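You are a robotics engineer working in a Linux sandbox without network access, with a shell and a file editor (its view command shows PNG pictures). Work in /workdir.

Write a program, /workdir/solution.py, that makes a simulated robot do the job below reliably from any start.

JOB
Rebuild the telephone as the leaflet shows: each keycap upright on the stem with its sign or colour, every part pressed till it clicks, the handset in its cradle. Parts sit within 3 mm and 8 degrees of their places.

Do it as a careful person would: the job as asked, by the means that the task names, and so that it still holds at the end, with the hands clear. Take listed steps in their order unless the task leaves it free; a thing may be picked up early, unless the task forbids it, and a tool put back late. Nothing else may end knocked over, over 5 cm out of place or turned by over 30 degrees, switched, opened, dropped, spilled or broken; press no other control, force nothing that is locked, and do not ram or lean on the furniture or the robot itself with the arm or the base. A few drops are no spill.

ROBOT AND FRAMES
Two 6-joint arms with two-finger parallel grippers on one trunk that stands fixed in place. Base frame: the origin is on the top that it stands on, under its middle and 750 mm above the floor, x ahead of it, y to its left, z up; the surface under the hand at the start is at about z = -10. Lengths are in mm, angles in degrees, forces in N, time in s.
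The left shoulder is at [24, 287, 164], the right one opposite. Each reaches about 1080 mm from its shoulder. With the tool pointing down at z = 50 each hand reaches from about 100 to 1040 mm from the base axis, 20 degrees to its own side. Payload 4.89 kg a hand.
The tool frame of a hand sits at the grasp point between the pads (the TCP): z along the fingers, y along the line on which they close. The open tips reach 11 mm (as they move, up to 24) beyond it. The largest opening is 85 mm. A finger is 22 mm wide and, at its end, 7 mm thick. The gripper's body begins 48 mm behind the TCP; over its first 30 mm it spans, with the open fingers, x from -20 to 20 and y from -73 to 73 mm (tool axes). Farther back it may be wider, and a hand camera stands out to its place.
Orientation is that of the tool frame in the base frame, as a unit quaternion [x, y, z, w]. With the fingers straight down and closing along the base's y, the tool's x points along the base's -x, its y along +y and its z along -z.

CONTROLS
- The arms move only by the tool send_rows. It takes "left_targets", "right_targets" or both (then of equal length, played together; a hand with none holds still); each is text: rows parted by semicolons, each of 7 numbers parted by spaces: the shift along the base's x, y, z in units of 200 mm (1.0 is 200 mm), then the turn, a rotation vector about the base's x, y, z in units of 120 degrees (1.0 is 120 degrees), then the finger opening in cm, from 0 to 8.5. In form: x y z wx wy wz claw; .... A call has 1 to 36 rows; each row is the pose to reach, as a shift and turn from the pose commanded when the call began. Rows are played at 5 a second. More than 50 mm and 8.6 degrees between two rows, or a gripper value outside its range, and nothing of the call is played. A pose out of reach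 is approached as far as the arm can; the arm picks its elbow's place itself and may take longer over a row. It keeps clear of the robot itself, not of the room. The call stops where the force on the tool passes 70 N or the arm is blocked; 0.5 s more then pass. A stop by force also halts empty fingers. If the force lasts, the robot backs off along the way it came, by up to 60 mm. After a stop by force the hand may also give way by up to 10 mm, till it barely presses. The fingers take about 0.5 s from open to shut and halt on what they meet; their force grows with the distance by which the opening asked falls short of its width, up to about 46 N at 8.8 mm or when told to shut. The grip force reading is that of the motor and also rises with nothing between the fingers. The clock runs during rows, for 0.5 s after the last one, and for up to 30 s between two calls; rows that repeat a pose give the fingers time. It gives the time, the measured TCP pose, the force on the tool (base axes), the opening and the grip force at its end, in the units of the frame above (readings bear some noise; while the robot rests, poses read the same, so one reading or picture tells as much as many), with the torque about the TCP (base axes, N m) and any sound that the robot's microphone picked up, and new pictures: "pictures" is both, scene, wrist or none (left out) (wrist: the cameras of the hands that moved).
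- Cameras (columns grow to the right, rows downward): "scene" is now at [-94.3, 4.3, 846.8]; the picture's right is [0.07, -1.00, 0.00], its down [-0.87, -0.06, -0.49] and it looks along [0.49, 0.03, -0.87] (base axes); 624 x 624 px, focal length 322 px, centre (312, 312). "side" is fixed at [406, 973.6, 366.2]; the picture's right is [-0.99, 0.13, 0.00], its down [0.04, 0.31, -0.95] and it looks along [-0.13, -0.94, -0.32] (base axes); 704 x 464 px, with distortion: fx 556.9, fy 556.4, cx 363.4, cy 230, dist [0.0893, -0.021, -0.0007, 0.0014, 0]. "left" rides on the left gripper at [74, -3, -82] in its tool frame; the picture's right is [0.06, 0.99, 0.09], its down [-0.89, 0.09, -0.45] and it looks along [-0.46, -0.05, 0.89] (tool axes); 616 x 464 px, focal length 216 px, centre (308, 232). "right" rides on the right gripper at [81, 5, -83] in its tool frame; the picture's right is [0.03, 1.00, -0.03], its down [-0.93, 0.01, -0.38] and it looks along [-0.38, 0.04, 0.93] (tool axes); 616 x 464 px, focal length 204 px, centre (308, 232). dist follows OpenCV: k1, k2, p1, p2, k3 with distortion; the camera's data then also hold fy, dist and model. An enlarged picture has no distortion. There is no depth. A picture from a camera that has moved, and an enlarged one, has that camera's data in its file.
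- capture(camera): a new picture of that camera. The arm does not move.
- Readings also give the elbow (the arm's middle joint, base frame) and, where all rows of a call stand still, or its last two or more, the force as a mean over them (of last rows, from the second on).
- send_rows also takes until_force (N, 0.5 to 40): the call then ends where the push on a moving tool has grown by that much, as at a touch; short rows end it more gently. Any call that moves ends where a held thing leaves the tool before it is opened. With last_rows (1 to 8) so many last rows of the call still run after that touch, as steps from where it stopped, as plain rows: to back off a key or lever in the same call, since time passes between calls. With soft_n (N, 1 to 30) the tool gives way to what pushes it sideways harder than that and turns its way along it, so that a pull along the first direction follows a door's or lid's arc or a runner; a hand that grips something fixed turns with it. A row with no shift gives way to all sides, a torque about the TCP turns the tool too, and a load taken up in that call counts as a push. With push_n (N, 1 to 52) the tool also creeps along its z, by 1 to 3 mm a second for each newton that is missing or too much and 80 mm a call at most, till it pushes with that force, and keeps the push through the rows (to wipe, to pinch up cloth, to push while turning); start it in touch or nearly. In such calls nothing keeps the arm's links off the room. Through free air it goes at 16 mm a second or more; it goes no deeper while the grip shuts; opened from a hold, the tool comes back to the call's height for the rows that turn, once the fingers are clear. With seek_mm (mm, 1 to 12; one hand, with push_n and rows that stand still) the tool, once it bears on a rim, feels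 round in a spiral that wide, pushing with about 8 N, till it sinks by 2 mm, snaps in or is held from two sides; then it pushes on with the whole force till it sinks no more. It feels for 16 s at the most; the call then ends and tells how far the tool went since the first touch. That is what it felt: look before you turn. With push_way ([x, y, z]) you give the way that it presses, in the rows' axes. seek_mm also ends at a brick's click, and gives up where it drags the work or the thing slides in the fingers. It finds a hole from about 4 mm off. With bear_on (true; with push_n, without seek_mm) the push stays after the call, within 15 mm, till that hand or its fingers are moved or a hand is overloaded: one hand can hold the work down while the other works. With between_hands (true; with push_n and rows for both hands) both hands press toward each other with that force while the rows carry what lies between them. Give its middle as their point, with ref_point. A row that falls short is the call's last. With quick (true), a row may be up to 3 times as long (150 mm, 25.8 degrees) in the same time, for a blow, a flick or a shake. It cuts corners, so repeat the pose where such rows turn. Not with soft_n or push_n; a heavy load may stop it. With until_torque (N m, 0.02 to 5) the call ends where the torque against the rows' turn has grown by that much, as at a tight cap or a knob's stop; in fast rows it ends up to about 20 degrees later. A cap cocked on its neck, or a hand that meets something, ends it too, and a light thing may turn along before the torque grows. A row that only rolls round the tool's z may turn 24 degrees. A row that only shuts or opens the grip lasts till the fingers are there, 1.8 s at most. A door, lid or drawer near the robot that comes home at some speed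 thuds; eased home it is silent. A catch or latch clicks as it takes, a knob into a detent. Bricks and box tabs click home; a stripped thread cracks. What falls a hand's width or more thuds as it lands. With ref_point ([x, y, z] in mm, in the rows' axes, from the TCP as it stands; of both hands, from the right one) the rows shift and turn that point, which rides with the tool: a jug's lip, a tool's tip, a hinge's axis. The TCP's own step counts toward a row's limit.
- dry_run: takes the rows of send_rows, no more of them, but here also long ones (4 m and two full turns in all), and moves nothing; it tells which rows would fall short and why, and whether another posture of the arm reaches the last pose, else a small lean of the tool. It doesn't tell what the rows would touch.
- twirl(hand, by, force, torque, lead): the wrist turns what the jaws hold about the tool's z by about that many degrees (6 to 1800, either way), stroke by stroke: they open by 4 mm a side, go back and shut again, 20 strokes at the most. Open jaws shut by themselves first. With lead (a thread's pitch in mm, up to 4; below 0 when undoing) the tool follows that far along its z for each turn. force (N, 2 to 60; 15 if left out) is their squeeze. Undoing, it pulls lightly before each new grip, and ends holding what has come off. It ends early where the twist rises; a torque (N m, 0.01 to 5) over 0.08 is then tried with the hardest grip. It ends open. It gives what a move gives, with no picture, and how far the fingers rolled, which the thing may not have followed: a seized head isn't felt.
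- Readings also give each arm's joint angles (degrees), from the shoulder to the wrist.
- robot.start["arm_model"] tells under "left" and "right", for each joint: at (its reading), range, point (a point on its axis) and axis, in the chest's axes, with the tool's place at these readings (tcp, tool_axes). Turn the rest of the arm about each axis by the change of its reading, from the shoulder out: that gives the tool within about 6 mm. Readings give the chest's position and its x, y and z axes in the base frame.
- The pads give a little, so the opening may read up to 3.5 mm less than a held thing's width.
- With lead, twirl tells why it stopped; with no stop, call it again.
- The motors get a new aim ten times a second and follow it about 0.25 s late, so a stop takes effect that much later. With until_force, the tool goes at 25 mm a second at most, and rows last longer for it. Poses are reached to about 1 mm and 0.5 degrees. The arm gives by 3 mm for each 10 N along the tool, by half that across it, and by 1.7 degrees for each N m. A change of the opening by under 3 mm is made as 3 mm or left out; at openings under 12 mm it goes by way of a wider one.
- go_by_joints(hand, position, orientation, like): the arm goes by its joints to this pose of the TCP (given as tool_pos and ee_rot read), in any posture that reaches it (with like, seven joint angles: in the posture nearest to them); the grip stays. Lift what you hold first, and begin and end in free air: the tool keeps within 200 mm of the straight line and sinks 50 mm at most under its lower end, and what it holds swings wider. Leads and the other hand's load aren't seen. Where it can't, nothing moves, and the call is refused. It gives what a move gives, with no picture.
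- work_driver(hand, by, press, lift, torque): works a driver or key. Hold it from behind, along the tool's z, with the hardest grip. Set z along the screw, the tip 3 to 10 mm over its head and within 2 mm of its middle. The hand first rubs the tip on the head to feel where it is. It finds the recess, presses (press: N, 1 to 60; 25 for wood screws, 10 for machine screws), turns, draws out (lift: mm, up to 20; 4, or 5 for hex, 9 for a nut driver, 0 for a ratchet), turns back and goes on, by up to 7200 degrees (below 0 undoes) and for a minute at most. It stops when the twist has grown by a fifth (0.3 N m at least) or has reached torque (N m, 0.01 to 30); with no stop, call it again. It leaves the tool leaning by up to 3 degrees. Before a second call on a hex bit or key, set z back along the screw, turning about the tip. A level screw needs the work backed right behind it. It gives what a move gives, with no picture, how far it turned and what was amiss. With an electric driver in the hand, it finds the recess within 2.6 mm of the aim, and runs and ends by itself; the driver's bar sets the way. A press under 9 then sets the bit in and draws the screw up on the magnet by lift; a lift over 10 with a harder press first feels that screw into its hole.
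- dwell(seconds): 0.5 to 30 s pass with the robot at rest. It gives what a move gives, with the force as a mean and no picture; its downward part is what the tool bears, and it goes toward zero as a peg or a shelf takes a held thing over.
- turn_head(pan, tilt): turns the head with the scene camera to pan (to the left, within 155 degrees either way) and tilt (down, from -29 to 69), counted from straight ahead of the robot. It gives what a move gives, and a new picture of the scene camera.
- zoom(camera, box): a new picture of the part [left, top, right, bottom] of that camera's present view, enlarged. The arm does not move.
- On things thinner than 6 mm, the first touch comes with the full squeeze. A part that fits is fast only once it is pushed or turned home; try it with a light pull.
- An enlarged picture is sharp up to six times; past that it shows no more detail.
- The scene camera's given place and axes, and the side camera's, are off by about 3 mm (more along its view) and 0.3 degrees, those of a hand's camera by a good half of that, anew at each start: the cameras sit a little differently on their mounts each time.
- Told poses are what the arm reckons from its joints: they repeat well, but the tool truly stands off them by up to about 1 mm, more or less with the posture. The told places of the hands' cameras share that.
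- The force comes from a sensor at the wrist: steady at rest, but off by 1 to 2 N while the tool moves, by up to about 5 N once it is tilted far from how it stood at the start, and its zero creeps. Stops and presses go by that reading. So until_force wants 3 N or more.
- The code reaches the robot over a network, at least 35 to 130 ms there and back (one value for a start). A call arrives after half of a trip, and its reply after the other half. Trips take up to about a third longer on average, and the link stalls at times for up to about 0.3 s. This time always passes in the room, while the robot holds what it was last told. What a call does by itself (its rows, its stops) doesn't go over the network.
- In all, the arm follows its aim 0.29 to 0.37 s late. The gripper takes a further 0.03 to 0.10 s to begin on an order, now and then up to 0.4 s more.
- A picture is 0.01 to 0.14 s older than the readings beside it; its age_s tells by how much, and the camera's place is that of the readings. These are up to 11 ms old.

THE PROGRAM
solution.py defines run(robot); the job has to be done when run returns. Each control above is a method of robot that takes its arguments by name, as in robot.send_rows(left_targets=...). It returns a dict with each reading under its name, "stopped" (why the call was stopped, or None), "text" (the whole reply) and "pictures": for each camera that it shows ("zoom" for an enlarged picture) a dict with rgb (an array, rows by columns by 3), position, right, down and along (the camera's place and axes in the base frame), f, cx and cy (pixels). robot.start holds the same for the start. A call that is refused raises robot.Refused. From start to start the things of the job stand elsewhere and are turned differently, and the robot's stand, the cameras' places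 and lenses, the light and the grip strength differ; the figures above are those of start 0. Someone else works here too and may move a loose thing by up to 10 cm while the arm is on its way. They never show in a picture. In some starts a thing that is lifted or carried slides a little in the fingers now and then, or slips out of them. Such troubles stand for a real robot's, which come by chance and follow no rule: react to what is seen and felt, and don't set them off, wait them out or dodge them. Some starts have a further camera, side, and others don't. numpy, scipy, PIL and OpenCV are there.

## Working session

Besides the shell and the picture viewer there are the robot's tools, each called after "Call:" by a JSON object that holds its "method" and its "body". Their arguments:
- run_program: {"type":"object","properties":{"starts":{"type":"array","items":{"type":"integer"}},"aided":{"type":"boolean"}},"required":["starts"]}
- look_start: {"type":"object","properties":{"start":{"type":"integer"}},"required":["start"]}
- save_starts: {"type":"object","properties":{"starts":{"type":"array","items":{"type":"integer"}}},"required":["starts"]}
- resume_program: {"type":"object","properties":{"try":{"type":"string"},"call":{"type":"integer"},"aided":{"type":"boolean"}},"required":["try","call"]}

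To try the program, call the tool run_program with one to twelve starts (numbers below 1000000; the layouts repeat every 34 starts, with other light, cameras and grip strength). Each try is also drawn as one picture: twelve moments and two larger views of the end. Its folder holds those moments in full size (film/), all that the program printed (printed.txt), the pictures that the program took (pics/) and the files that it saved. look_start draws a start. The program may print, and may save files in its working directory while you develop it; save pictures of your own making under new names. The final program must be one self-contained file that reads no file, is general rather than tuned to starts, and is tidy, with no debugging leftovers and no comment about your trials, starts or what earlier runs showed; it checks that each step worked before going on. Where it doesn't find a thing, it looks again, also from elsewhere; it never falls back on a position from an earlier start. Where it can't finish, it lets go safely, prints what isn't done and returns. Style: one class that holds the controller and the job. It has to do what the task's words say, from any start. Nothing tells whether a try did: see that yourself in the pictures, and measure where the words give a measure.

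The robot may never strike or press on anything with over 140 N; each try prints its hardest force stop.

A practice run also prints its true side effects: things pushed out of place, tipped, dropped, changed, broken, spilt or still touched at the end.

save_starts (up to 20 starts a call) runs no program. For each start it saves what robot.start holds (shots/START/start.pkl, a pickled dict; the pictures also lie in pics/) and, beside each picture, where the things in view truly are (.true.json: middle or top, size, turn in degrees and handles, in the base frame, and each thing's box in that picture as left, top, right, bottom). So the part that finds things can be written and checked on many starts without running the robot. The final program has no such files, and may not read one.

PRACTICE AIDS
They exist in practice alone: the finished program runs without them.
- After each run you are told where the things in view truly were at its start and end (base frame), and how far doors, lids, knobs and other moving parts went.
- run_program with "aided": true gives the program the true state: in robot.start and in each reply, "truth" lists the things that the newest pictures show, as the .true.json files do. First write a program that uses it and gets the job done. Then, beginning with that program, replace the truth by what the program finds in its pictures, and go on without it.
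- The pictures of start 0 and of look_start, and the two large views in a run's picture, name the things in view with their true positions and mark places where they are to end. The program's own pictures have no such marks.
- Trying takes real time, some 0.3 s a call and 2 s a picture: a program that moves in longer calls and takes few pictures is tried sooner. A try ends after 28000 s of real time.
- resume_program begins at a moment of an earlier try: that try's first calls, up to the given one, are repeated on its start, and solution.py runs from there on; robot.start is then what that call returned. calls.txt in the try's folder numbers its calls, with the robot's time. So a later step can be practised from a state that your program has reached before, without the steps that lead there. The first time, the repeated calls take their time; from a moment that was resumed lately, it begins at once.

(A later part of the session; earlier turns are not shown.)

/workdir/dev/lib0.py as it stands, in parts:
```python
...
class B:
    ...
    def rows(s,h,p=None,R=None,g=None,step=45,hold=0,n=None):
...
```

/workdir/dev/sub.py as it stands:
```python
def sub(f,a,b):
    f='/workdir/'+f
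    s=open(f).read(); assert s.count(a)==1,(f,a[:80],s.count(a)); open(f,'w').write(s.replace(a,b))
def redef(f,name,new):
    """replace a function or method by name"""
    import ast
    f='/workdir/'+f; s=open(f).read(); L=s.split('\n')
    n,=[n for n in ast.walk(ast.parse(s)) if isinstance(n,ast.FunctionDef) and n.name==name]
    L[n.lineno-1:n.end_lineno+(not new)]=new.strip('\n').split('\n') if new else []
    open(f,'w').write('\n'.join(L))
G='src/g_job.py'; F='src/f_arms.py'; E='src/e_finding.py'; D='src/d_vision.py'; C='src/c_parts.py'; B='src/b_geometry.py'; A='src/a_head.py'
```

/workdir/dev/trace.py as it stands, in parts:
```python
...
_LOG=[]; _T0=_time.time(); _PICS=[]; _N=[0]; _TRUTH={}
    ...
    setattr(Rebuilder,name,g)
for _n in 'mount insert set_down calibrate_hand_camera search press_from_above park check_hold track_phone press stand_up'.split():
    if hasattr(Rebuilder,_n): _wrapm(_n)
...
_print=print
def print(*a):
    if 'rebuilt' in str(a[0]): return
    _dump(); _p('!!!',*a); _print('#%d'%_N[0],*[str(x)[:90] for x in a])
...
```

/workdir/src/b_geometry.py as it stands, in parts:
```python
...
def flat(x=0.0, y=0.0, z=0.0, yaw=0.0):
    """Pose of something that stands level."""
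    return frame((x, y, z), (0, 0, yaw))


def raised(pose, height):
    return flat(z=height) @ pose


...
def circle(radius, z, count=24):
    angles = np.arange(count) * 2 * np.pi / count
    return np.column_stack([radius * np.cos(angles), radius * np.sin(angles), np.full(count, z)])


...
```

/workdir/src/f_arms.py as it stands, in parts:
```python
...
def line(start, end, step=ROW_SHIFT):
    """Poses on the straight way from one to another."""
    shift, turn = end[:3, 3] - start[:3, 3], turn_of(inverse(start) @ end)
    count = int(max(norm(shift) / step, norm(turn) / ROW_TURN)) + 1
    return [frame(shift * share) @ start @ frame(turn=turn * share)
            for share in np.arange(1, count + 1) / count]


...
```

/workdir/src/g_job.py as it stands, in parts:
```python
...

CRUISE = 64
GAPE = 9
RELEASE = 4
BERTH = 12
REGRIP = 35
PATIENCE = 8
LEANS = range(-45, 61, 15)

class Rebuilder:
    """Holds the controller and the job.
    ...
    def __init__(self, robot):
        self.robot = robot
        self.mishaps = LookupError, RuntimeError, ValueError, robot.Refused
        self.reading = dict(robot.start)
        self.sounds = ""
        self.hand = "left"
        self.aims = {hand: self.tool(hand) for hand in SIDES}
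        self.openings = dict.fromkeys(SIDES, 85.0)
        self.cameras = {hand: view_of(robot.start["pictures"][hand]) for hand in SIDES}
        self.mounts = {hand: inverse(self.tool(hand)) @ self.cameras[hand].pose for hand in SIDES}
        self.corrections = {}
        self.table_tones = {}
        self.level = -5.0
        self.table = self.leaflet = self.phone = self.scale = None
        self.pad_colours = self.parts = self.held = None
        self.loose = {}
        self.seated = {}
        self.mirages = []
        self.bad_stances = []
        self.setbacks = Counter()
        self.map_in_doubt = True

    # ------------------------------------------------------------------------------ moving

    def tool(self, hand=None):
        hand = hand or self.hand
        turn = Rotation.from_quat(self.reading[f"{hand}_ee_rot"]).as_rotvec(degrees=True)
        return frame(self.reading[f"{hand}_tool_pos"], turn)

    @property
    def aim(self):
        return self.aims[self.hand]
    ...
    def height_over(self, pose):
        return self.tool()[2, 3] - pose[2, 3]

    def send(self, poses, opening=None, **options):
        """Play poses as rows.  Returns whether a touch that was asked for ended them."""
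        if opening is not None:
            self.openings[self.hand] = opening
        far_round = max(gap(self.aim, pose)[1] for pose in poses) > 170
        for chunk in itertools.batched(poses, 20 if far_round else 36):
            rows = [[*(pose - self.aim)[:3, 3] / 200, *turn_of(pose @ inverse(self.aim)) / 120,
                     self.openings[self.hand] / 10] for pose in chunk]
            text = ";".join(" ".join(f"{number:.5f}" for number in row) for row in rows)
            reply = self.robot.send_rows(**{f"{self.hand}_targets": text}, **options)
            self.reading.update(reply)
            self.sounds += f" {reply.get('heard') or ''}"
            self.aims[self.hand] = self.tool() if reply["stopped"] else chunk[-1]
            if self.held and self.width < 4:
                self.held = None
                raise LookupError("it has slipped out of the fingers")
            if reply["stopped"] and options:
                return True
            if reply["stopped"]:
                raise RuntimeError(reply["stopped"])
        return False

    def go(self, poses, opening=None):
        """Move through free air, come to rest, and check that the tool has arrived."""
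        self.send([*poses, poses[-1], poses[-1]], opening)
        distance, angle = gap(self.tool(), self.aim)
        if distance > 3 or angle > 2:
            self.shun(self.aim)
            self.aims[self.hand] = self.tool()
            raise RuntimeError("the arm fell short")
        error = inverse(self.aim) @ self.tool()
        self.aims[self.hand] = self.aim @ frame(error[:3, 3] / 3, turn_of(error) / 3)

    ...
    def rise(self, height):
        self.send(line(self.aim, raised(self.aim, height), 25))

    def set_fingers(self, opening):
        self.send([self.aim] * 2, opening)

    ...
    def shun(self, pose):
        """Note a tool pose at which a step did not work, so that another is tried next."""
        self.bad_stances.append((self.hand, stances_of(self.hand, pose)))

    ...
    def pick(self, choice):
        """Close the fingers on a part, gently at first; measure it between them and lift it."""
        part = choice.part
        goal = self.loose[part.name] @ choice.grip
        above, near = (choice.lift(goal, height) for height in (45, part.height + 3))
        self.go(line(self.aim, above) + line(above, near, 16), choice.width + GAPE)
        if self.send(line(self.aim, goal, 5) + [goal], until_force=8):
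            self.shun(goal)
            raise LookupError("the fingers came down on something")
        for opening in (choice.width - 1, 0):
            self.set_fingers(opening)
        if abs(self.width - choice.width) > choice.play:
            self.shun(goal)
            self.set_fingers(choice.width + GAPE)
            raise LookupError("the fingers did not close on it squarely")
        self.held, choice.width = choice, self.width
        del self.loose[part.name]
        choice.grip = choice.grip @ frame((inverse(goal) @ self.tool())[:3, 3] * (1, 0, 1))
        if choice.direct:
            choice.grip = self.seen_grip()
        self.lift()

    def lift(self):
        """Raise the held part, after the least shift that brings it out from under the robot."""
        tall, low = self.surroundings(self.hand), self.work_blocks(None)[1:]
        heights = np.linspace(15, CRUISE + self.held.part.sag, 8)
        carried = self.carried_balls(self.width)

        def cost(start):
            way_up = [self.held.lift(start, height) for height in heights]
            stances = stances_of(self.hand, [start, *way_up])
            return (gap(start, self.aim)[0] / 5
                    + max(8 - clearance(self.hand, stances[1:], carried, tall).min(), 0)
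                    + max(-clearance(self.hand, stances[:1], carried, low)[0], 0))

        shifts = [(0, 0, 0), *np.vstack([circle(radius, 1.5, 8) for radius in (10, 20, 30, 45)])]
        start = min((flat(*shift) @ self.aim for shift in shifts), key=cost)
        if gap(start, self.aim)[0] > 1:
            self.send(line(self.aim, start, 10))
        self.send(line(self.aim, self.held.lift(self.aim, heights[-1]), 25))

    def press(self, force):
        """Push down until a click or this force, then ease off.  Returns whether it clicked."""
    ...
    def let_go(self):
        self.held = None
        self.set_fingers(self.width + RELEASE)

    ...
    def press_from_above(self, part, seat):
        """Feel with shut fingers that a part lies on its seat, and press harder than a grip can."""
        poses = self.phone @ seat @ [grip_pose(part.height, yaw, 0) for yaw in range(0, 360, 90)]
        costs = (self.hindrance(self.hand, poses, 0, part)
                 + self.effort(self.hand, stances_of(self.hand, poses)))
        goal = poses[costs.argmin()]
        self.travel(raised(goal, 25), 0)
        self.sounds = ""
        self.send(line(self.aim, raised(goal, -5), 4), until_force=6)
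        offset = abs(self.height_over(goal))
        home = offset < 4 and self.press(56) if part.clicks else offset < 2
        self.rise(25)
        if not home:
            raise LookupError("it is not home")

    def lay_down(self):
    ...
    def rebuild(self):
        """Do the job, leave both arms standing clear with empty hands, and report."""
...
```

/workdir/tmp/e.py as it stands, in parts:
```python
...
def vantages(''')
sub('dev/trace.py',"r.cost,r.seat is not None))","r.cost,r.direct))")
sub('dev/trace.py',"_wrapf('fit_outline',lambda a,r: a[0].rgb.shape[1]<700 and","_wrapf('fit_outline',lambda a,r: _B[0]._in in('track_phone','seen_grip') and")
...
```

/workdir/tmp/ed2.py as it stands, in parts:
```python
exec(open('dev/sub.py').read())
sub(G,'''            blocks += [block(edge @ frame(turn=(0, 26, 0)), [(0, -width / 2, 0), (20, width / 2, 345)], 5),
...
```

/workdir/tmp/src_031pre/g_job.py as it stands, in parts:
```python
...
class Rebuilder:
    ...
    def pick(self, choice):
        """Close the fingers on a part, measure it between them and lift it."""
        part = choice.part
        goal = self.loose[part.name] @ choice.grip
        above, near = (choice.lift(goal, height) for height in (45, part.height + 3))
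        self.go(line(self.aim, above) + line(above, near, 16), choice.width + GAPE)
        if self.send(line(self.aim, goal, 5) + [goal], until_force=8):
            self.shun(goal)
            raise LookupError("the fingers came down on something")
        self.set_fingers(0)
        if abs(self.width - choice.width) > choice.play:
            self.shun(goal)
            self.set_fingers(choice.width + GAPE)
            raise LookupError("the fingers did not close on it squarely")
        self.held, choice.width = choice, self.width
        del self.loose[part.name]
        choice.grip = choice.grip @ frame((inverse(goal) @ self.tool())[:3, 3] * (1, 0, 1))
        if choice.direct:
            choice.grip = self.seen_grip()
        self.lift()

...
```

```bash
cd /workdir && cat > dev/ins.py <<'EOF'
import re,glob,sys,numpy as np
from collections import Counter
R=re.compile(r'\s+#(\d+) t=(\S+) \w n=(\d+) \[(.*?)\] F \[(.*?)\] w (\S+) (.*)')
H=Counter()
for log in sorted(glob.glob(f'/workdir/runs/{sys.argv[1]}*/log.txt')):
    L=open(log).read().split('\n'); name=None
    for i,l in enumerate(L):
        if '> mount' in l: name=l[10:]
        if '< approach' in l: ap=l.split()[2][0]+l.split()[6]
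        if l.startswith('  > press 30'):
            m=R.match(L[i-1]); rows=[m]; j=i+1
            while R.match(L[j]) and float(R.match(L[j])[6])<float(m[6])+1 and j<i+7: rows.append(R.match(L[j])); j+=1
            P=np.array([eval(r[4]) for r in rows]); F=np.array([eval(r[5]) for r in rows]); snap=any('snap' in r[7] for r in rows)
            sink=P[0,2]-P[-1,2]; bad='!!!' in L[j]
            kind=name if name in('face plate','knob','hook cap') else 'key'
            H[kind,round(sink*2)/2,snap,'stop' in m[7]]+=1
            if sink>2.6 or bad: print(log.split('/')[-2],name,ap,'sink',np.round(P[0,2]-P[1:,2],1),'xy',np.round(P[-1,:2]-P[0,:2],1),'F',F[:,2].max(),snap,bad)
for k in sorted(H): print(k[0],k[1],'snap'*k[2],'touch'*k[3],H[k],end=' | ')
EOF
python dev/ins.py '0[23]'
```

```text
020_start3 4 l-0 sink [2.8 3.8 3.8] xy [-0.2  0.1] F 27.8 True False
020_start3 5 l-0 sink [2.9 3.8 3.8] xy [0.  0.4] F 27.5 True False
020_start3 3 l-0 sink [3.1 4.  4. ] xy [-0.3  0.1] F 26.3 True False
020_start3 7 l-0 sink [2.8 3.6 3.5] xy [-0.1  0.3] F 27.2 True False
020_start4 5 l-0 sink [3.5 3.7 4.4] xy [0.  0.1] F 26.8 True False
020_start4 9 r-0 sink [3.4 4.2 4.2] xy [-0.4 -0.1] F 27.1 True False
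020_start6 DESK l15 sink [2.9 3.9 3.9] xy [-0.2  0.5] F 24.1 True False
020_start6 4 l-0 sink [3.1 4.3 4.2] xy [-0.1  0.2] F 25.2 True False
020_start6 * l-0 sink [3.  3.8 3.8] xy [-0.1  0.2] F 25.2 True False
020_start6 0 r-0 sink [3.  3.9 3.8] xy [-0.5 -0.2] F 25.8 True False
020_start6 handset r-0 sink [0.1 0.2 0.1] xy [0.1 0. ] F 43.3 False True
020_start7 DESK l-0 sink [2.8 3.8 3.8] xy [0.1 0. ] F 27.1 True False
020_start7 2 l-0 sink [4.5 4.6] xy [0.3 0.3] F 14.5 True False
020_start7 9 l-0 sink [4.7 4.7] xy [-0.1  0.3] F 12.5 True False
021_start10 1 r-0 sink [3.6 4.8 4.8] xy [-0.4  0.1] F 26.3 True False
021_start10 4 r-0 sink [4.4 4.4] xy [-0.7 -0.4] F 18.2 True False
021_start10 5 l-15 sink [3.5 4.4 4.4] xy [ 0.  -0.3] F 22.5 True False
021_start10 * l-0 sink [3.4 4.4 4.4] xy [0.3 0.3] F 25.6 True False
021_start11 HELP l-30 sink [3.4 4.2 4.1] xy [-0.2 -0.1] F 25.5 True False
021_start11 4 r30 sink [3.3 4.2 4.2] xy [-0.2 -0.1] F 26.9 True False
021_start11 # r-0 sink [3.8 3.8] xy [-0.5 -0.2] F 17.1 True False
021_start11 0 l-0 sink [3.7 3.7] xy [0. 0.] F 14.3 True False
021_start12 HELP l30 sink [0.4 0. ] xy [-0.1 -0.1] F 27.7 False True
021_start12 3 l-0 sink [3.7 4.5 4.5] xy [0.3 0.1] F 25.5 True False
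021_start12 1 r-0 sink [4.9 4.8] xy [ 0.2 -0.3] F 15.3 True False
021_start12 hook cap r-0 sink [0.4 0.4] xy [0.4 0.3] F 28.6 False True
021_start13 8 l-15 sink [3.4 4.5 4.5] xy [0.2 0. ] F 26.0 True False
021_start13 * l30 sink [5.6 5.5] xy [0.1 0.6] F 16.7 True False
021_start14 FOOD l-0 sink [4.3 4.3] xy [ 0.1 -0.1] F 16.9 True False
021_start14 HELP l-0 sink [4.7 4.7] xy [-0.2  0.4] F 14.7 True False
021_start14 DESK l-0 sink [4.1 4.2] xy [-0.2  0.5] F 15.7 True False
021_start14 hook cap r-0 sink [ 0.2  0.2 -0.1] xy [0.5 0. ] F 31.0 False True
021_start15 MAID l-0 sink [3.1 4.2 4.1] xy [-0.2 -0.2] F 25.4 True False
021_start15 3 r-0 sink [3.2 4.4 4.3] xy [-0.8 -0.4] F 25.8 True False
021_start15 4 r-0 sink [3.4 4.4 4.4] xy [0.4 0.3] F 24.8 True False
021_start15 5 r-15 sink [3.5 4.5 4.4] xy [0.5 0.2] F 25.7 True False
021_start15 knob l-0 sink [4.4 4.4] xy [-0.3  0.2] F 14.0 True False
021_start16 MAID r-0 sink [4.1 4.1] xy [-0.4 -0.3] F 17.3 True False
021_start16 HELP l30 sink [4.5 4.5] xy [0.1 0. ] F 21.8 True False
021_start16 1 l-0 sink [3.9 3.9] xy [-0.2  0.4] F 19.3 True False
021_start16 6 l-0 sink [4.1 4.1] xy [0.  0.3] F 19.7 True False
021_start16 2 r-0 sink [3.  4.1 4. ] xy [-0.2 -0.2] F 27.2 True False
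021_start16 # r-0 sink [4.6 4.6] xy [-0.4 -0.3] F 14.4 True False
021_start16 * r-0 sink [3.3 4.4 4.3] xy [-0.5 -0.2] F 27.7 True False
021_start16 9 r-0 sink [4. 5. 5.] xy [ 0.1 -0.5] F 27.0 True False
021_start16 8 r-0 sink [2.7 3.8 3.7] xy [-0.1 -0.2] F 25.0 True False
021_start16 7 r-0 sink [3.  3.8 3.8] xy [-0.3  0.1] F 25.8 True False
021_start16 0 r-0 sink [3.8 4.8 4.8] xy [-0.6 -0.4] F 26.5 True False
021_start9 * l-0 sink [3.3 4.3 4.2] xy [-0.1  0.3] F 26.7 True False
021_start9 knob r-0 sink [3.9 4.9 4.9] xy [-0.8  0.4] F 27.5 True False
022_start17 DESK r-30 sink [4.3 4.2] xy [0.  0.5] F 21.1 True False
022_start17 0 l-0 sink [2.9 4.2 4.2] xy [0.4 0.3] F 25.9 True False
022_start18 1 l-0 sink [4.1 4.1] xy [0.  0.2] F 15.8 True False
022_start18 * l-0 sink [4.4 4.3] xy [0.1 0. ] F 12.8 True False
022_start19 FOOD l-0 sink [4.3 4.2] xy [0.1 0.1] F 16.7 True False
022_start19 4 l-0 sink [4.2 4.2] xy [-0.1  0.1] F 17.6 True False
022_start19 0 r-0 sink [3.3 4.  4. ] xy [0. 0.] F 27.3 True False
022_start19 * r-0 sink [3.  3.7 3.7] xy [0. 0.] F 27.6 True False
022_start19 # r-15 sink [3.8 3.7] xy [-0.3 -0.1] F 20.1 True False
022_start3 3 l-0 sink [3.1 4.3 4.2] xy [-0.2  0.3] F 24.0 True False
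022_start3 6 l-0 sink [2.7 3.8 3.8] xy [0.2 0.2] F 26.1 True False
022_start3 0 l-0 sink [3.3 4.3 4.2] xy [0.1 0.4] F 28.6 True False
022_start3 knob r-0 sink [4.2 4.2] xy [-0.7 -0.4] F 15.9 True False
022_start4 DESK r-0 sink [3.3 4.4 4.5] xy [-0.1 -0.4] F 27.6 True False
022_start4 MAID r-0 sink [2.7 3.7 3.7] xy [ 0.1 -0.3] F 25.0 True False
022_start4 HELP r30 sink [4.4 4.6 4.3] xy [-1.1  0.3] F 29.4 False False
022_start4 3 r-0 sink [4.4 4.3] xy [-0.2  0.2] F 12.7 True False
022_start4 6 r-0 sink [3.7 4.7 4.7] xy [-0.4  0.4] F 25.5 True False
022_start4 5 r-0 sink [3.4 4.7 4.6] xy [-0.2  0.2] F 26.8 True False
022_start4 2 r-0 sink [3.5 4.6 4.6] xy [-0.4  0.1] F 27.1 True False
022_start4 4 r-0 sink [4.6 4.6] xy [-0.5  0. ] F 14.1 True False
022_start4 1 l-0 sink [4.4 4.4] xy [-0.5  0.6] F 15.4 True False
022_start4 9 l-0 sink [3.8 4.4 4.4] xy [-0.3  0.2] F 27.4 True False
022_start4 0 l-0 sink [4.8 4.8] xy [-0.4  0.3] F 15.1 True False
022_start4 7 l-0 sink [4.9 4.9] xy [-0.4  0.4] F 14.9 True False
022_start4 # l-15 sink [3.6 4.6 4.6] xy [0.1 0.4] F 25.2 True False
022_start4 hook cap l-0 sink [4.7 4.7] xy [-0.5  0.2] F 18.7 True False
022_start6 DESK l-0 sink [2.5 3.6 3.6] xy [-0.2  0.3] F 25.0 True False
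022_start6 7 l-0 sink [3.1 4.  4. ] xy [0.3 0.2] F 26.5 True False
022_start7 FOOD l-0 sink [4.9 4.9] xy [-0.6  0.2] F 14.5 True False
022_start7 DESK l-0 sink [3.4 4.4 4.4] xy [0.3 0. ] F 24.5 True False
022_start7 HELP l-0 sink [3.6 4.5 4.5] xy [ 0.5 -0.1] F 26.1 True False
022_start7 2 l-0 sink [4.1 4.1] xy [0.1 0.4] F 13.5 True False
022_start7 5 l-0 sink [3.7 4.6 4.7] xy [-0.4 -0.1] F 26.8 True False
022_start7 4 l-0 sink [4.5 4.5] xy [0.1 0.3] F 13.2 True False
022_start7 # l-0 sink [4.8 4.8] xy [-0.3  0. ] F 15.4 True False
022_start7 * l-0 sink [3.4 4.3 4.2] xy [0.1 0.2] F 29.5 True False
022_start8 FOOD l-0 sink [4. 4.] xy [-0.1  0.2] F 12.3 True False
022_start8 HELP l-0 sink [4.7 4.7] xy [-0.1  0.2] F 14.3 True False
022_start8 3 r-0 sink [3.9 5.1 5.1] xy [-0.5  0. ] F 29.6 True False
022_start8 * l-0 sink [5.2 5.2] xy [-0.3  0.4] F 13.8 True False
022_start8 hook cap r-30 sink [4.1 5.1 5. ] xy [-0.2 -0.4] F 29.4 True False
026_start34 3 r-0 sink [4.3 4.3] xy [-0.3  0. ] F 16.3 True False
026_start34 6 r-0 sink [3.  3.2 2.8] xy [0. 0.] F 26.3 False False
026_start35 4 l-0 sink [4.6 4.6] xy [0.3 0. ] F 16.5 True False
026_start35 1 l-0 sink [3.2 3.9 3.8] xy [0.5 0.2] F 26.5 True False
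026_start35 9 r-0 sink [4.1 4.1] xy [ 0.4 -0.1] F 17.8 True False
026_start36 FOOD r-15 sink [2.8 3.8 3.7] xy [-0.3  0.3] F 24.1 True False
026_start36 * l30 sink [4.  4.1 3.8] xy [-0.5 -0.6] F 32.9 False False
026_start36 hook cap r-0 sink [2.9 3.8 3.7] xy [-0.4 -0.2] F 25.0 True False
026_start38 DESK r-0 sink [4.7 4.7] xy [-0.3  0.3] F 12.8 True False
026_start38 3 l-0 sink [4.8 4.8] xy [0.2 0.6] F 14.9 True False
026_start38 4 l-0 sink [4.2 4.1] xy [-0.2  0.1] F 16.4 True False
026_start38 5 l-0 sink [3.3 4.2 4.2] xy [-0.2  0.2] F 25.7 True False
026_start38 9 r-0 sink [4.4 4.4] xy [-0.5  0.3] F 16.6 True False
026_start38 8 r-0 sink [4.5 5.6 5.5] xy [-0.4  0.1] F 28.4 True False
026_start38 * r-0 sink [4.9 4.9] xy [-0.1 -0.3] F 18.9 True False
026_start38 7 r-0 sink [4.4 4.4] xy [-0.3  0.3] F 15.2 True False
026_start38 # r-15 sink [4.5 4.5] xy [-0.3 -0.1] F 14.7 True False
026_start38 knob l-0 sink [5.4 5.5] xy [-0.8  0.8] F 15.4 True False
026_start45 9 r-0 sink [3.2 3.9 3.9] xy [-0.1 -0.6] F 27.4 True False
026_start47 MAID l15 sink [3.4 4.5 4.5] xy [-0.3  0.4] F 27.4 True False
026_start47 4 r-15 sink [4.2 5.3 5.3] xy [0.1 0. ] F 30.3 True False
026_start47 7 l-0 sink [3.3 4.5 4.5] xy [0.3 0.3] F 27.1 True False
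026_start47 * l30 sink [4.7 4.6] xy [0.3 0. ] F 19.2 True False
026_start50 MAID r-0 sink [4.3 4.4] xy [-0.3 -0.6] F 15.1 True False
026_start50 HELP l30 sink [4.  3.9] xy [0.4 0.1] F 19.2 True False
026_start50 2 r-0 sink [2.9 4.1 4.1] xy [-0.1 -0.4] F 26.3 True False
026_start50 * r-0 sink [3.3 4.1 4.1] xy [0.3 0.1] F 24.0 True False
026_start50 9 r-0 sink [3.1 3.9 3.9] xy [ 0.1 -0.2] F 25.9 True False
026_start50 7 r-0 sink [3.7 4.5 4.6] xy [-0.1 -0.4] F 26.3 True False
026_start50 0 r-0 sink [4.8 4.8] xy [ 0.  -0.7] F 14.2 True False
028_start0 knob l-0 sink [3.8 4.5 4.2] xy [0.6 0. ] F 29.7 True False
028_start3 MAID r-0 sink [2.9 3.9 4. ] xy [ 0.1 -0.1] F 26.7 True False
028_start3 6 r-0 sink [2.8 3.7 3.7] xy [ 0.6 -0.1] F 28.3 True False
028_start3 2 r-0 sink [3.2 4.2 4.2] xy [0.1 0. ] F 27.6 True False
028_start4 FOOD l-0 sink [4.7 4.7] xy [-0.3  0.2] F 17.9 True False
028_start4 5 l-0 sink [3.6 4.7 4.6] xy [-0.4  0.2] F 26.7 True False
028_start4 6 r-0 sink [3.2 4.5 4.4] xy [-0.1  0.2] F 22.8 True False
028_start4 8 r-0 sink [4.2 4.2] xy [0.2 0. ] F 16.8 True False
028_start4 7 r-0 sink [3.8 4.9 4.9] xy [-0.5 -0.1] F 26.6 True False
028_start4 # r-15 sink [3.6 4.6 4.6] xy [-0.4  0.3] F 22.1 True False
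028_start4 face plate r-0 sink [10.1 10.4 10.6 10.2] xy [-0.5  0.1] F 27.5 False False
030_start37 0 l-0 sink [3.2 4.2 4.1] xy [0.3 0.4] F 27.1 True False
030_start39 DESK r-0 sink [2.7 3.8 3.8] xy [-0.2 -0.4] F 26.6 True False
030_start39 2 r-0 sink [3.6 3.6] xy [-0.2 -0.3] F 16.8 True False
030_start39 4 l-15 sink [4. 4.] xy [-0.2 -0.1] F 18.7 True False
030_start40 DESK l-0 sink [3.9 3.9] xy [0.  0.2] F 15.1 True False
030_start41 1 l-0 sink [3.4 4.6 4.6] xy [-0.2  0.1] F 27.4 True False
030_start41 * r-0 sink [4.4 4.4] xy [ 0.2 -0.4] F 14.0 True False
030_start42 HELP l-0 sink [4.4 5.3 5.2] xy [-0.1  0.5] F 31.0 True False
030_start42 5 l-0 sink [5.3 5.3] xy [-0.5  0.5] F 14.0 True False
030_start42 0 l-0 sink [3.7 3.9 4.8] xy [-0.1  0.3] F 27.0 True False
030_start42 # l15 sink [4.3 4.9 4.9] xy [0.  0.2] F 26.0 True False
030_start42 8 l-15 sink [3.5 4.8 4.7] xy [ 0.  -0.1] F 27.2 True False
030_start42 knob r-0 sink [4.2 5.2 5.2] xy [-0.4 -0.3] F 26.0 True False
030_start43 DESK l-0 sink [4.  4.9 4.8] xy [0.5 0.5] F 26.5 True False
030_start43 HELP r-15 sink [3.5 3.7 4.5] xy [-0.2  0.3] F 27.2 True False
030_start43 FOOD l-15 sink [4.7 4.7] xy [-0.2  0. ] F 12.5 True False
030_start44 FOOD l-0 sink [2.8 3.8 3.7] xy [0.1 0.2] F 25.2 True False
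030_start44 DESK r-0 sink [4.6 4.6] xy [ 0.1 -0.2] F 14.2 True False
030_start46 DESK l-0 sink [4.1 4.1] xy [-0.2  0.5] F 13.2 True False
030_start46 5 l-0 sink [3.2 4.1 4.1] xy [0.2 0.4] F 23.2 True False
030_start46 3 l15 sink [2.9 3.8 3.9] xy [0.  0.2] F 23.8 True False
030_start46 7 l-0 sink [3.2 4.4 4.3] xy [0.1 0.1] F 24.2 True False
030_start46 knob r-0 sink [3.8 5.  5. ] xy [-0.6 -0.2] F 28.5 True False
031_start48 FOOD l-0 sink [3.4 4.7 4.8] xy [0.1 0.4] F 25.7 True False
031_start48 HELP l-0 sink [4.8 4.8] xy [-0.2  0.2] F 15.0 True False
031_start48 DESK l-0 sink [5.7 5.6] xy [-0.3  0.5] F 13.7 True False
031_start48 * l-0 sink [5.  4.9] xy [-0.7  0.4] F 13.1 True False
031_start48 9 l-0 sink [4. 5. 5.] xy [-0.1  0.7] F 24.5 True False
031_start48 7 l-0 sink [3.3 4.3 4.3] xy [-0.2  0.4] F 25.2 True False
031_start48 0 l-0 sink [4.9 4.9] xy [-0.1  0.2] F 13.9 True False
031_start51 FOOD l-0 sink [4.1 4.1] xy [-0.3  0.5] F 14.4 True False
031_start51 DESK r-30 sink [4.3 4.2] xy [-0.1  0.2] F 18.3 True False
031_start51 3 r-0 sink [4.5 4.4] xy [-0.1 -0.4] F 18.3 True False
031_start51 1 r-0 sink [4.5 4.5] xy [-0.5  0.2] F 16.7 True False
031_start51 4 r-0 sink [3.8 3.8] xy [-0.2 -0.3] F 17.0 True False
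031_start51 7 l-0 sink [4.1 4.1] xy [0.2 0.4] F 18.9 True False
031_start51 0 l-0 sink [3.8 3.8] xy [-0.2  0.2] F 14.1 True False
032_start53 HELP l-0 sink [2.9 3.6 3.6] xy [0.4 0.2] F 27.3 True False
032_start53 FOOD l-0 sink [2.8 3.8 3.6] xy [0.  0.2] F 26.1 True False
032_start53 5 l-0 sink [4. 4.] xy [-0.2  0.5] F 17.4 True False
032_start53 4 l-0 sink [3.1 3.9 3.8] xy [0.2 0.3] F 27.7 True False
032_start53 9 r-0 sink [2.8 3.9 3.9] xy [ 0.4 -0.3] F 27.0 True False
032_start53 8 l-30 sink [3.7 4.7 4.6] xy [0.  0.4] F 29.0 True False
032_start68 * r-0 sink [3.1 4.3 4.2] xy [-0.1 -0.2] F 28.7 True False
032_start69 4 l-0 sink [4.  4.8 4.8] xy [0.3 0.2] F 26.1 True False
032_start69 3 l-0 sink [4.4 4.4] xy [-0.2  0.3] F 14.6 True False
032_start69 0 r-0 sink [4. 4.] xy [0.1 0.1] F 19.1 True False
032_start69 # l-0 sink [4.1 4.1] xy [0.  0.5] F 17.1 True False
032_start69 face plate l-15 sink [ 8.8 10.2 10.2] xy [0.4 0.3] F 25.7 True False
032_start70 DESK r-0 sink [4.2 4.2] xy [-0.5  0.1] F 14.7 True False
032_start72 HELP l-0 sink [3.1 3.3 2.9] xy [-0.7 -0.4] F 29.7 False False
032_start72 4 l-0 sink [3.4 4.4 4.4] xy [-0.2 -0.1] F 27.4 True False
032_start72 5 l-0 sink [3.9 5.  4.9] xy [-0.4  0. ] F 27.6 True False
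032_start72 0 r-0 sink [4.2 4.2] xy [-0.3  0. ] F 13.5 True False
032_start72 * r-0 sink [4.9 4.9] xy [-0.9  0. ] F 12.5 True False
032_start72 7 r-0 sink [3.3 4.3 4.3] xy [-0.2  0. ] F 24.8 True False
032_start79 DESK l-0 sink [4.1 4.1] xy [0.3 0.1] F 14.4 True False
032_start79 FOOD l-0 sink [4.5 4.5] xy [0.  0.2] F 14.3 True False
032_start79 HELP l-30 sink [4. 4.] xy [0.3 0.5] F 14.3 True False
032_start79 3 r-0 sink [3.1 4.3 4.3] xy [-0.3  0.1] F 26.9 True False
032_start79 # r-0 sink [4.1 4.1] xy [0.1 0.2] F 16.0 True False
032_start81 DESK l-0 sink [3.6 4.5 4.6] xy [0.2 0. ] F 26.9 True False
032_start81 6 l-0 sink [5.6 5.6] xy [-0.3 -0.6] F 13.5 True False
032_start81 2 l-0 sink [4.2 5.1 5.1] xy [0.2 0.1] F 25.9 True False
032_start81 4 r-15 sink [3.5 4.5 4.5] xy [-0.2 -0.1] F 25.6 True False
032_start81 # r-0 sink [4.6 4.6] xy [-0.1  0.2] F 14.3 True False
032_start81 7 l-0 sink [3.9 4.8 4.8] xy [0.3 0.7] F 26.9 True False
032_start81 8 l-15 sink [4. 5. 5.] xy [-0.4  0.4] F 25.4 True False
032_start84 MAID r-0 sink [4. 5. 5.] xy [-0.1 -0.8] F 28.9 True False
032_start84 HELP l30 sink [3.8 3.8] xy [ 0.6 -0.1] F 20.3 True False
032_start84 6 l-0 sink [4.2 4.2] xy [-0.1  0.4] F 18.7 True False
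032_start84 3 l-0 sink [4.2 4.2] xy [-0.6  0.7] F 18.7 True False
032_start84 * r-0 sink [3.4 4.3 4.4] xy [-0.4 -0.1] F 25.2 True False
032_start84 9 r-0 sink [3.9 3.9] xy [-0.2 -0.1] F 15.8 True False
032_start84 8 r-0 sink [4.7 4.7] xy [-0.6 -0.4] F 14.1 True False
032_start84 # r-0 sink [4.4 4.4] xy [0.4 0.2] F 14.5 True False
033_start68 3 r-0 sink [4.2 4.2] xy [-0.3 -0.2] F 16.4 True False
033_start68 2 r-15 sink [2.8 3.  2.7] xy [0.5 0. ] F 28.2 False False
033_start68 face plate r-0 sink [9.  9.2 9. ] xy [-0.3  0.1] F 25.6 False False
033_start71 MAID r-0 sink [3.7 3.6] xy [-0.1 -0.2] F 13.6 True False
033_start71 9 l-0 sink [2.9 4.  4. ] xy [0.1 0.2] F 26.7 True False
033_start71 7 l-0 sink [3. 4. 4.] xy [-0.6 -0.2] F 27.4 True False
033_start71 * l-0 sink [4.  5.1 5.1] xy [-0.1  0.3] F 27.6 True False
033_start71 knob r-0 sink [-0.1  4.7] xy [-0.3  0. ] F 26.2 True True
033_start73 DESK r-0 sink [3.2 4.2 4.1] xy [-0.2 -0.1] F 26.7 True False
033_start73 HELP l-0 sink [3.9 3.9] xy [0. 0.] F 17.4 True False
033_start73 FOOD l-15 sink [2.8 3.8 3.8] xy [-0.1  0.2] F 25.9 True False
033_start73 6 l-0 sink [3.1 4.2 4.1] xy [-0.2 -0.4] F 26.2 True False
033_start73 4 l-15 sink [4.6 4.6] xy [-0.3  0.3] F 18.5 True False
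033_start74 3 l-0 sink [2.9 3.7 3.6] xy [-0.2  0. ] F 26.5 True False
033_start74 1 l-0 sink [3.1 4.  3.9] xy [-0.4  0.2] F 26.6 True False
033_start74 7 l-0 sink [3.9 3.9] xy [0.2 0.6] F 15.1 True False
033_start75 4 l-0 sink [3.9 5.  5. ] xy [0.2 0.2] F 25.6 True False
033_start75 9 l-0 sink [2.7 2.7] xy [ 0.5 -0.5] F 19.3 True False
033_start76 FOOD l-0 sink [3.5 4.6 4.6] xy [-0.1  0.2] F 26.3 True False
033_start76 DESK l-0 sink [3.5 4.4 4.4] xy [-0.1  0. ] F 27.7 True False
033_start76 2 l-15 sink [3.5 4.3 4.3] xy [-0.4  0.1] F 26.3 True False
033_start76 9 l-0 sink [3.4 4.4 4.3] xy [-0.5  0.3] F 25.5 True False
033_start76 7 l-0 sink [5.4 5.4] xy [-0.6  0.7] F 13.8 True False
033_start76 * l-0 sink [5. 5.] xy [-0.8  0.5] F 14.2 True False
033_start76 # l15 sink [3.6 3.8 4.2] xy [-0.6  0.3] F 26.9 True False
033_start79 DESK l-0 sink [4.1 4.1] xy [ 0.2 -0.1] F 14.5 True False
033_start79 HELP l-30 sink [0.2 0.3 0.3] xy [ 0.1 -0.6] F 28.3 False True
033_start79 7 r-0 sink [5.6 5.6] xy [1. 0.] F 12.6 True False
033_start84 DESK r-0 sink [3.5 4.7 4.8] xy [-0.2 -0.1] F 25.1 True False
033_start84 MAID r-0 sink [3.4 4.2 4.1] xy [-0.5 -0.4] F 27.5 True False
033_start84 1 l-0 sink [4.1 4.1] xy [-0.1  0.4] F 19.3 True False
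033_start84 6 l-0 sink [3.8 3.8] xy [-0.4  0.5] F 18.0 True False
033_start84 2 r-0 sink [4.1 4.1] xy [ 0.3 -0.1] F 16.4 True False
033_start84 # r-0 sink [4. 4.] xy [-0.1  0.4] F 14.5 True False
033_start84 * r-0 sink [4.5 4.5] xy [-0.5 -0.2] F 14.5 True False
033_start84 9 r-0 sink [4.9 4.9] xy [-0.2  0. ] F 13.5 True False
033_start84 8 r-0 sink [5.3 5.3] xy [-0.4 -0.8] F 14.0 True False
033_start84 0 r-0 sink [3.9 3.9] xy [-0.3 -0.4] F 15.6 True False
face plate 0.0   20 | face plate 0.0  touch 9 | face plate 0.5   6 | face plate 0.5  touch 1 | face plate 1.0 snap  6 | face plate 1.0 snap touch 2 | face plate 1.5 snap  10 | face plate 1.5 snap touch 1 | face plate 2.0 snap  1 | face plate 9.0  touch 1 | face plate 10.0  touch 1 | face plate 10.0 snap touch 1 | hook cap 0.0   1 | hook cap 0.0  touch 1 | hook cap 0.5  touch 1 | hook cap 1.0 snap  20 | hook cap 1.0 snap touch 11 | hook cap 1.5 snap  15 | hook cap 1.5 snap touch 8 | hook cap 2.0 snap  1 | hook cap 3.5 snap touch 1 | hook cap 4.5 snap touch 1 | hook cap 5.0 snap touch 1 | key 0.0   9 | key 0.0  touch 4 | key 0.0 snap touch 6 | key 0.5   2 | key 0.5  touch 1 | key 0.5 snap touch 1 | key 1.0   6 | key 1.0 snap  247 | key 1.0 snap touch 92 | key 1.5   1 | key 1.5 snap  266 | key 1.5 snap touch 84 | key 2.0   1 | key 2.0 snap  26 | key 2.5  touch 2 | key 2.5 snap  2 | key 3.0  touch 2 | key 3.5 snap touch 15 | key 4.0  touch 1 | key 4.0 snap touch 89 | key 4.5  touch 1 | key 4.5 snap touch 74 | key 5.0 snap touch 35 | key 5.5 snap touch 9 | knob 0.0   4 | knob 0.0 snap touch 2 | knob 1.0   1 | knob 1.0 snap  14 | knob 1.0 snap touch 10 | knob 1.5 snap  11 | knob 1.5 snap touch 7 | knob 4.0 snap touch 2 | knob 4.5 snap touch 2 | knob 5.0 snap touch 3 | knob 5.5 snap touch 1 | 
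```

```bash
cd /workdir && python - <<'EOF'
exec(open('dev/sub.py').read())
sub(G,'''        for opening in (choice.width - 1, 0):
            self.set_fingers(opening)
''','''        self.set_fingers(0)
''')
sub(G,'"""Close the fingers on a part, gently at first; measure it between them and lift it."""','"""Close the fingers on a part, measure it between them and lift it."""')
sub(G,'"""Play poses as rows.  Returns whether a touch that was asked for ended them."""','"""Play poses as rows.  Returns why they were stopped, or None."""')
sub(G,'''            if reply["stopped"] and options:
                return True
            if reply["stopped"]:
                raise RuntimeError(reply["stopped"])
        return False
''','''            if reply["stopped"]:
                return reply["stopped"]
        return None

    def move(self, poses, opening=None):
        """Play poses on a way where nothing should stop the tool."""
        if stopped := self.send(poses, opening):
            raise RuntimeError(stopped)
''')
sub(G,'self.send([*poses, poses[-1], poses[-1]], opening)','self.move([*poses, poses[-1], poses[-1]], opening)')
sub(G,'self.send(line(self.aim, raised(self.aim, height), 25))','self.move(line(self.aim, raised(self.aim, height), 25))')
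sub(G,'self.send([self.aim] * 2, opening)','self.move([self.aim] * 2, opening)')
sub(G,'self.send(line(self.aim, start, 10))','self.move(line(self.aim, start, 10))')
sub(G,'self.send(line(self.aim, self.held.lift(','self.move(line(self.aim, self.held.lift(')
sub(G,'''        self.sounds = ""
        above = raised(goal, height - 8)
        lowest = raised(goal, 1 if part.clicks else -3)
        self.send(line(self.aim, above) + line(above, lowest, 5), until_force=5)
        clicked = part.clicks and self.height_over(goal) < 15 and self.press(30)
        if not clicked and not (0.4 if part.clicks else -2) < self.height_over(goal) < 3:
            self.shun(goal)
            raise LookupError("it does not slip onto its seat")
        self.let_go()
        self.rise(max(height, part.height + 15))
        if not clicked or "pop" in self.sounds:
            self.press_from_above(part, seat)
        self.seated[part.name] = seat
''','''        self.sounds = ""
        if self.slip_on(goal, height - 8) and part.clicks and self.press(30):
            self.seated[part.name] = seat
        elif not (0.4 if part.clicks else -2) < self.height_over(goal) < PROUD:
            self.shun(goal)
            raise LookupError("it does not slip onto its seat")
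        self.let_go()
        self.rise(max(height, part.height + 15))
        if "pop" in self.sounds:
            self.seated.pop(part.name, None)
        if part.name not in self.seated:
            self.press_from_above(part, seat)

    def slip_on(self, goal, height):
        """Lower the held part with a light push; while it hangs up, try a little to each side."""
        depth = 1 if self.held.part.clicks else -3
        for offset in [(0, 0, 0), *circle(1, 0, 6)[[0, 2, 4, 1, 3, 5]]]:
            above, lowest = (flat(*offset) @ raised(goal, z) for z in (height, depth))
            self.send(line(self.aim, above) + line(above, lowest, 5), until_force=5)
            if self.height_over(goal) > 15:
                return False
            if self.height_over(goal) < PROUD or self.press(17) or self.height_over(goal) < PROUD:
                return True
            self.rise(4)
            height = self.height_over(goal)
        return False
''')
sub(G,'''        home = offset < 4 and self.press(56) if part.clicks else offset < 2
        self.rise(25)
        if not home:
            raise LookupError("it is not home")
''','''        if not (offset < 4 and self.press(56) if part.clicks else offset < 2):
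            raise LookupError("it is not home")
        self.seated[part.name] = seat
        self.rise(25)
''')
sub(G,'''CRUISE = 64
GAPE = 9
RELEASE = 4
BERTH = 12
REGRIP = 35
PATIENCE = 8
''','''CRUISE = 64  # height of the fingertips over the table on the way
GAPE = 9  # how much wider than a part the fingers open to take it
RELEASE = 4  # and to let go of it
BERTH = 12  # room that is kept round a moving arm
PROUD = 3  # the most that a part stands over its seat before it clicks
REGRIP = 35  # cost of putting a part down to take it anew
PATIENCE = 8  # setbacks with one part before the job is given up
''')
s=open('dev/trace.py').read().replace("press stand_up'","press stand_up slip_on'"); open('dev/trace.py','w').write(s)
EOF
grep -n 'self.send(' src/g_job.py | cut -c1-130
cat > dev/t_off.py <<'EOF'

# probe: aim off the seat on purpose
_so=Rebuilder.slip_on; _rng=np.random.default_rng(1); _TR=[]
def _s(s,goal,h):
    a=_rng.uniform(0,7); n=len(_LOG)
    r=_so(s,flat(0.9*np.cos(a),0.9*np.sin(a))@goal,h)
    _TR.append('%s:%d%s'%(s.held.part.name[:2],sum('press 17' in l for l in _LOG[n:]),'' if r else '!'))
    return r
Rebuilder.slip_on=_s
def _main(b):
    b.rebuild(); _print(*_TR)
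EOF
./build.sh dev/trace.py dev/t_off.py
```

```text
90:        if stopped := self.send(poses, opening):
469:        if self.send(line(self.aim, goal, 5) + [goal], until_force=8):
510:            self.send(line(self.aim, raised(self.aim, -missing / STIFFNESS), 3))
511:        self.send(line(self.aim, raised(self.aim, self.height_over(self.aim) - 0.5)))
548:            self.send(line(self.aim, above) + line(above, lowest, 5), until_force=5)
565:        self.send(line(self.aim, raised(goal, -5), 4), until_force=6)
576:            self.send(line(self.aim, raised(self.aim, -depth), 3),
```

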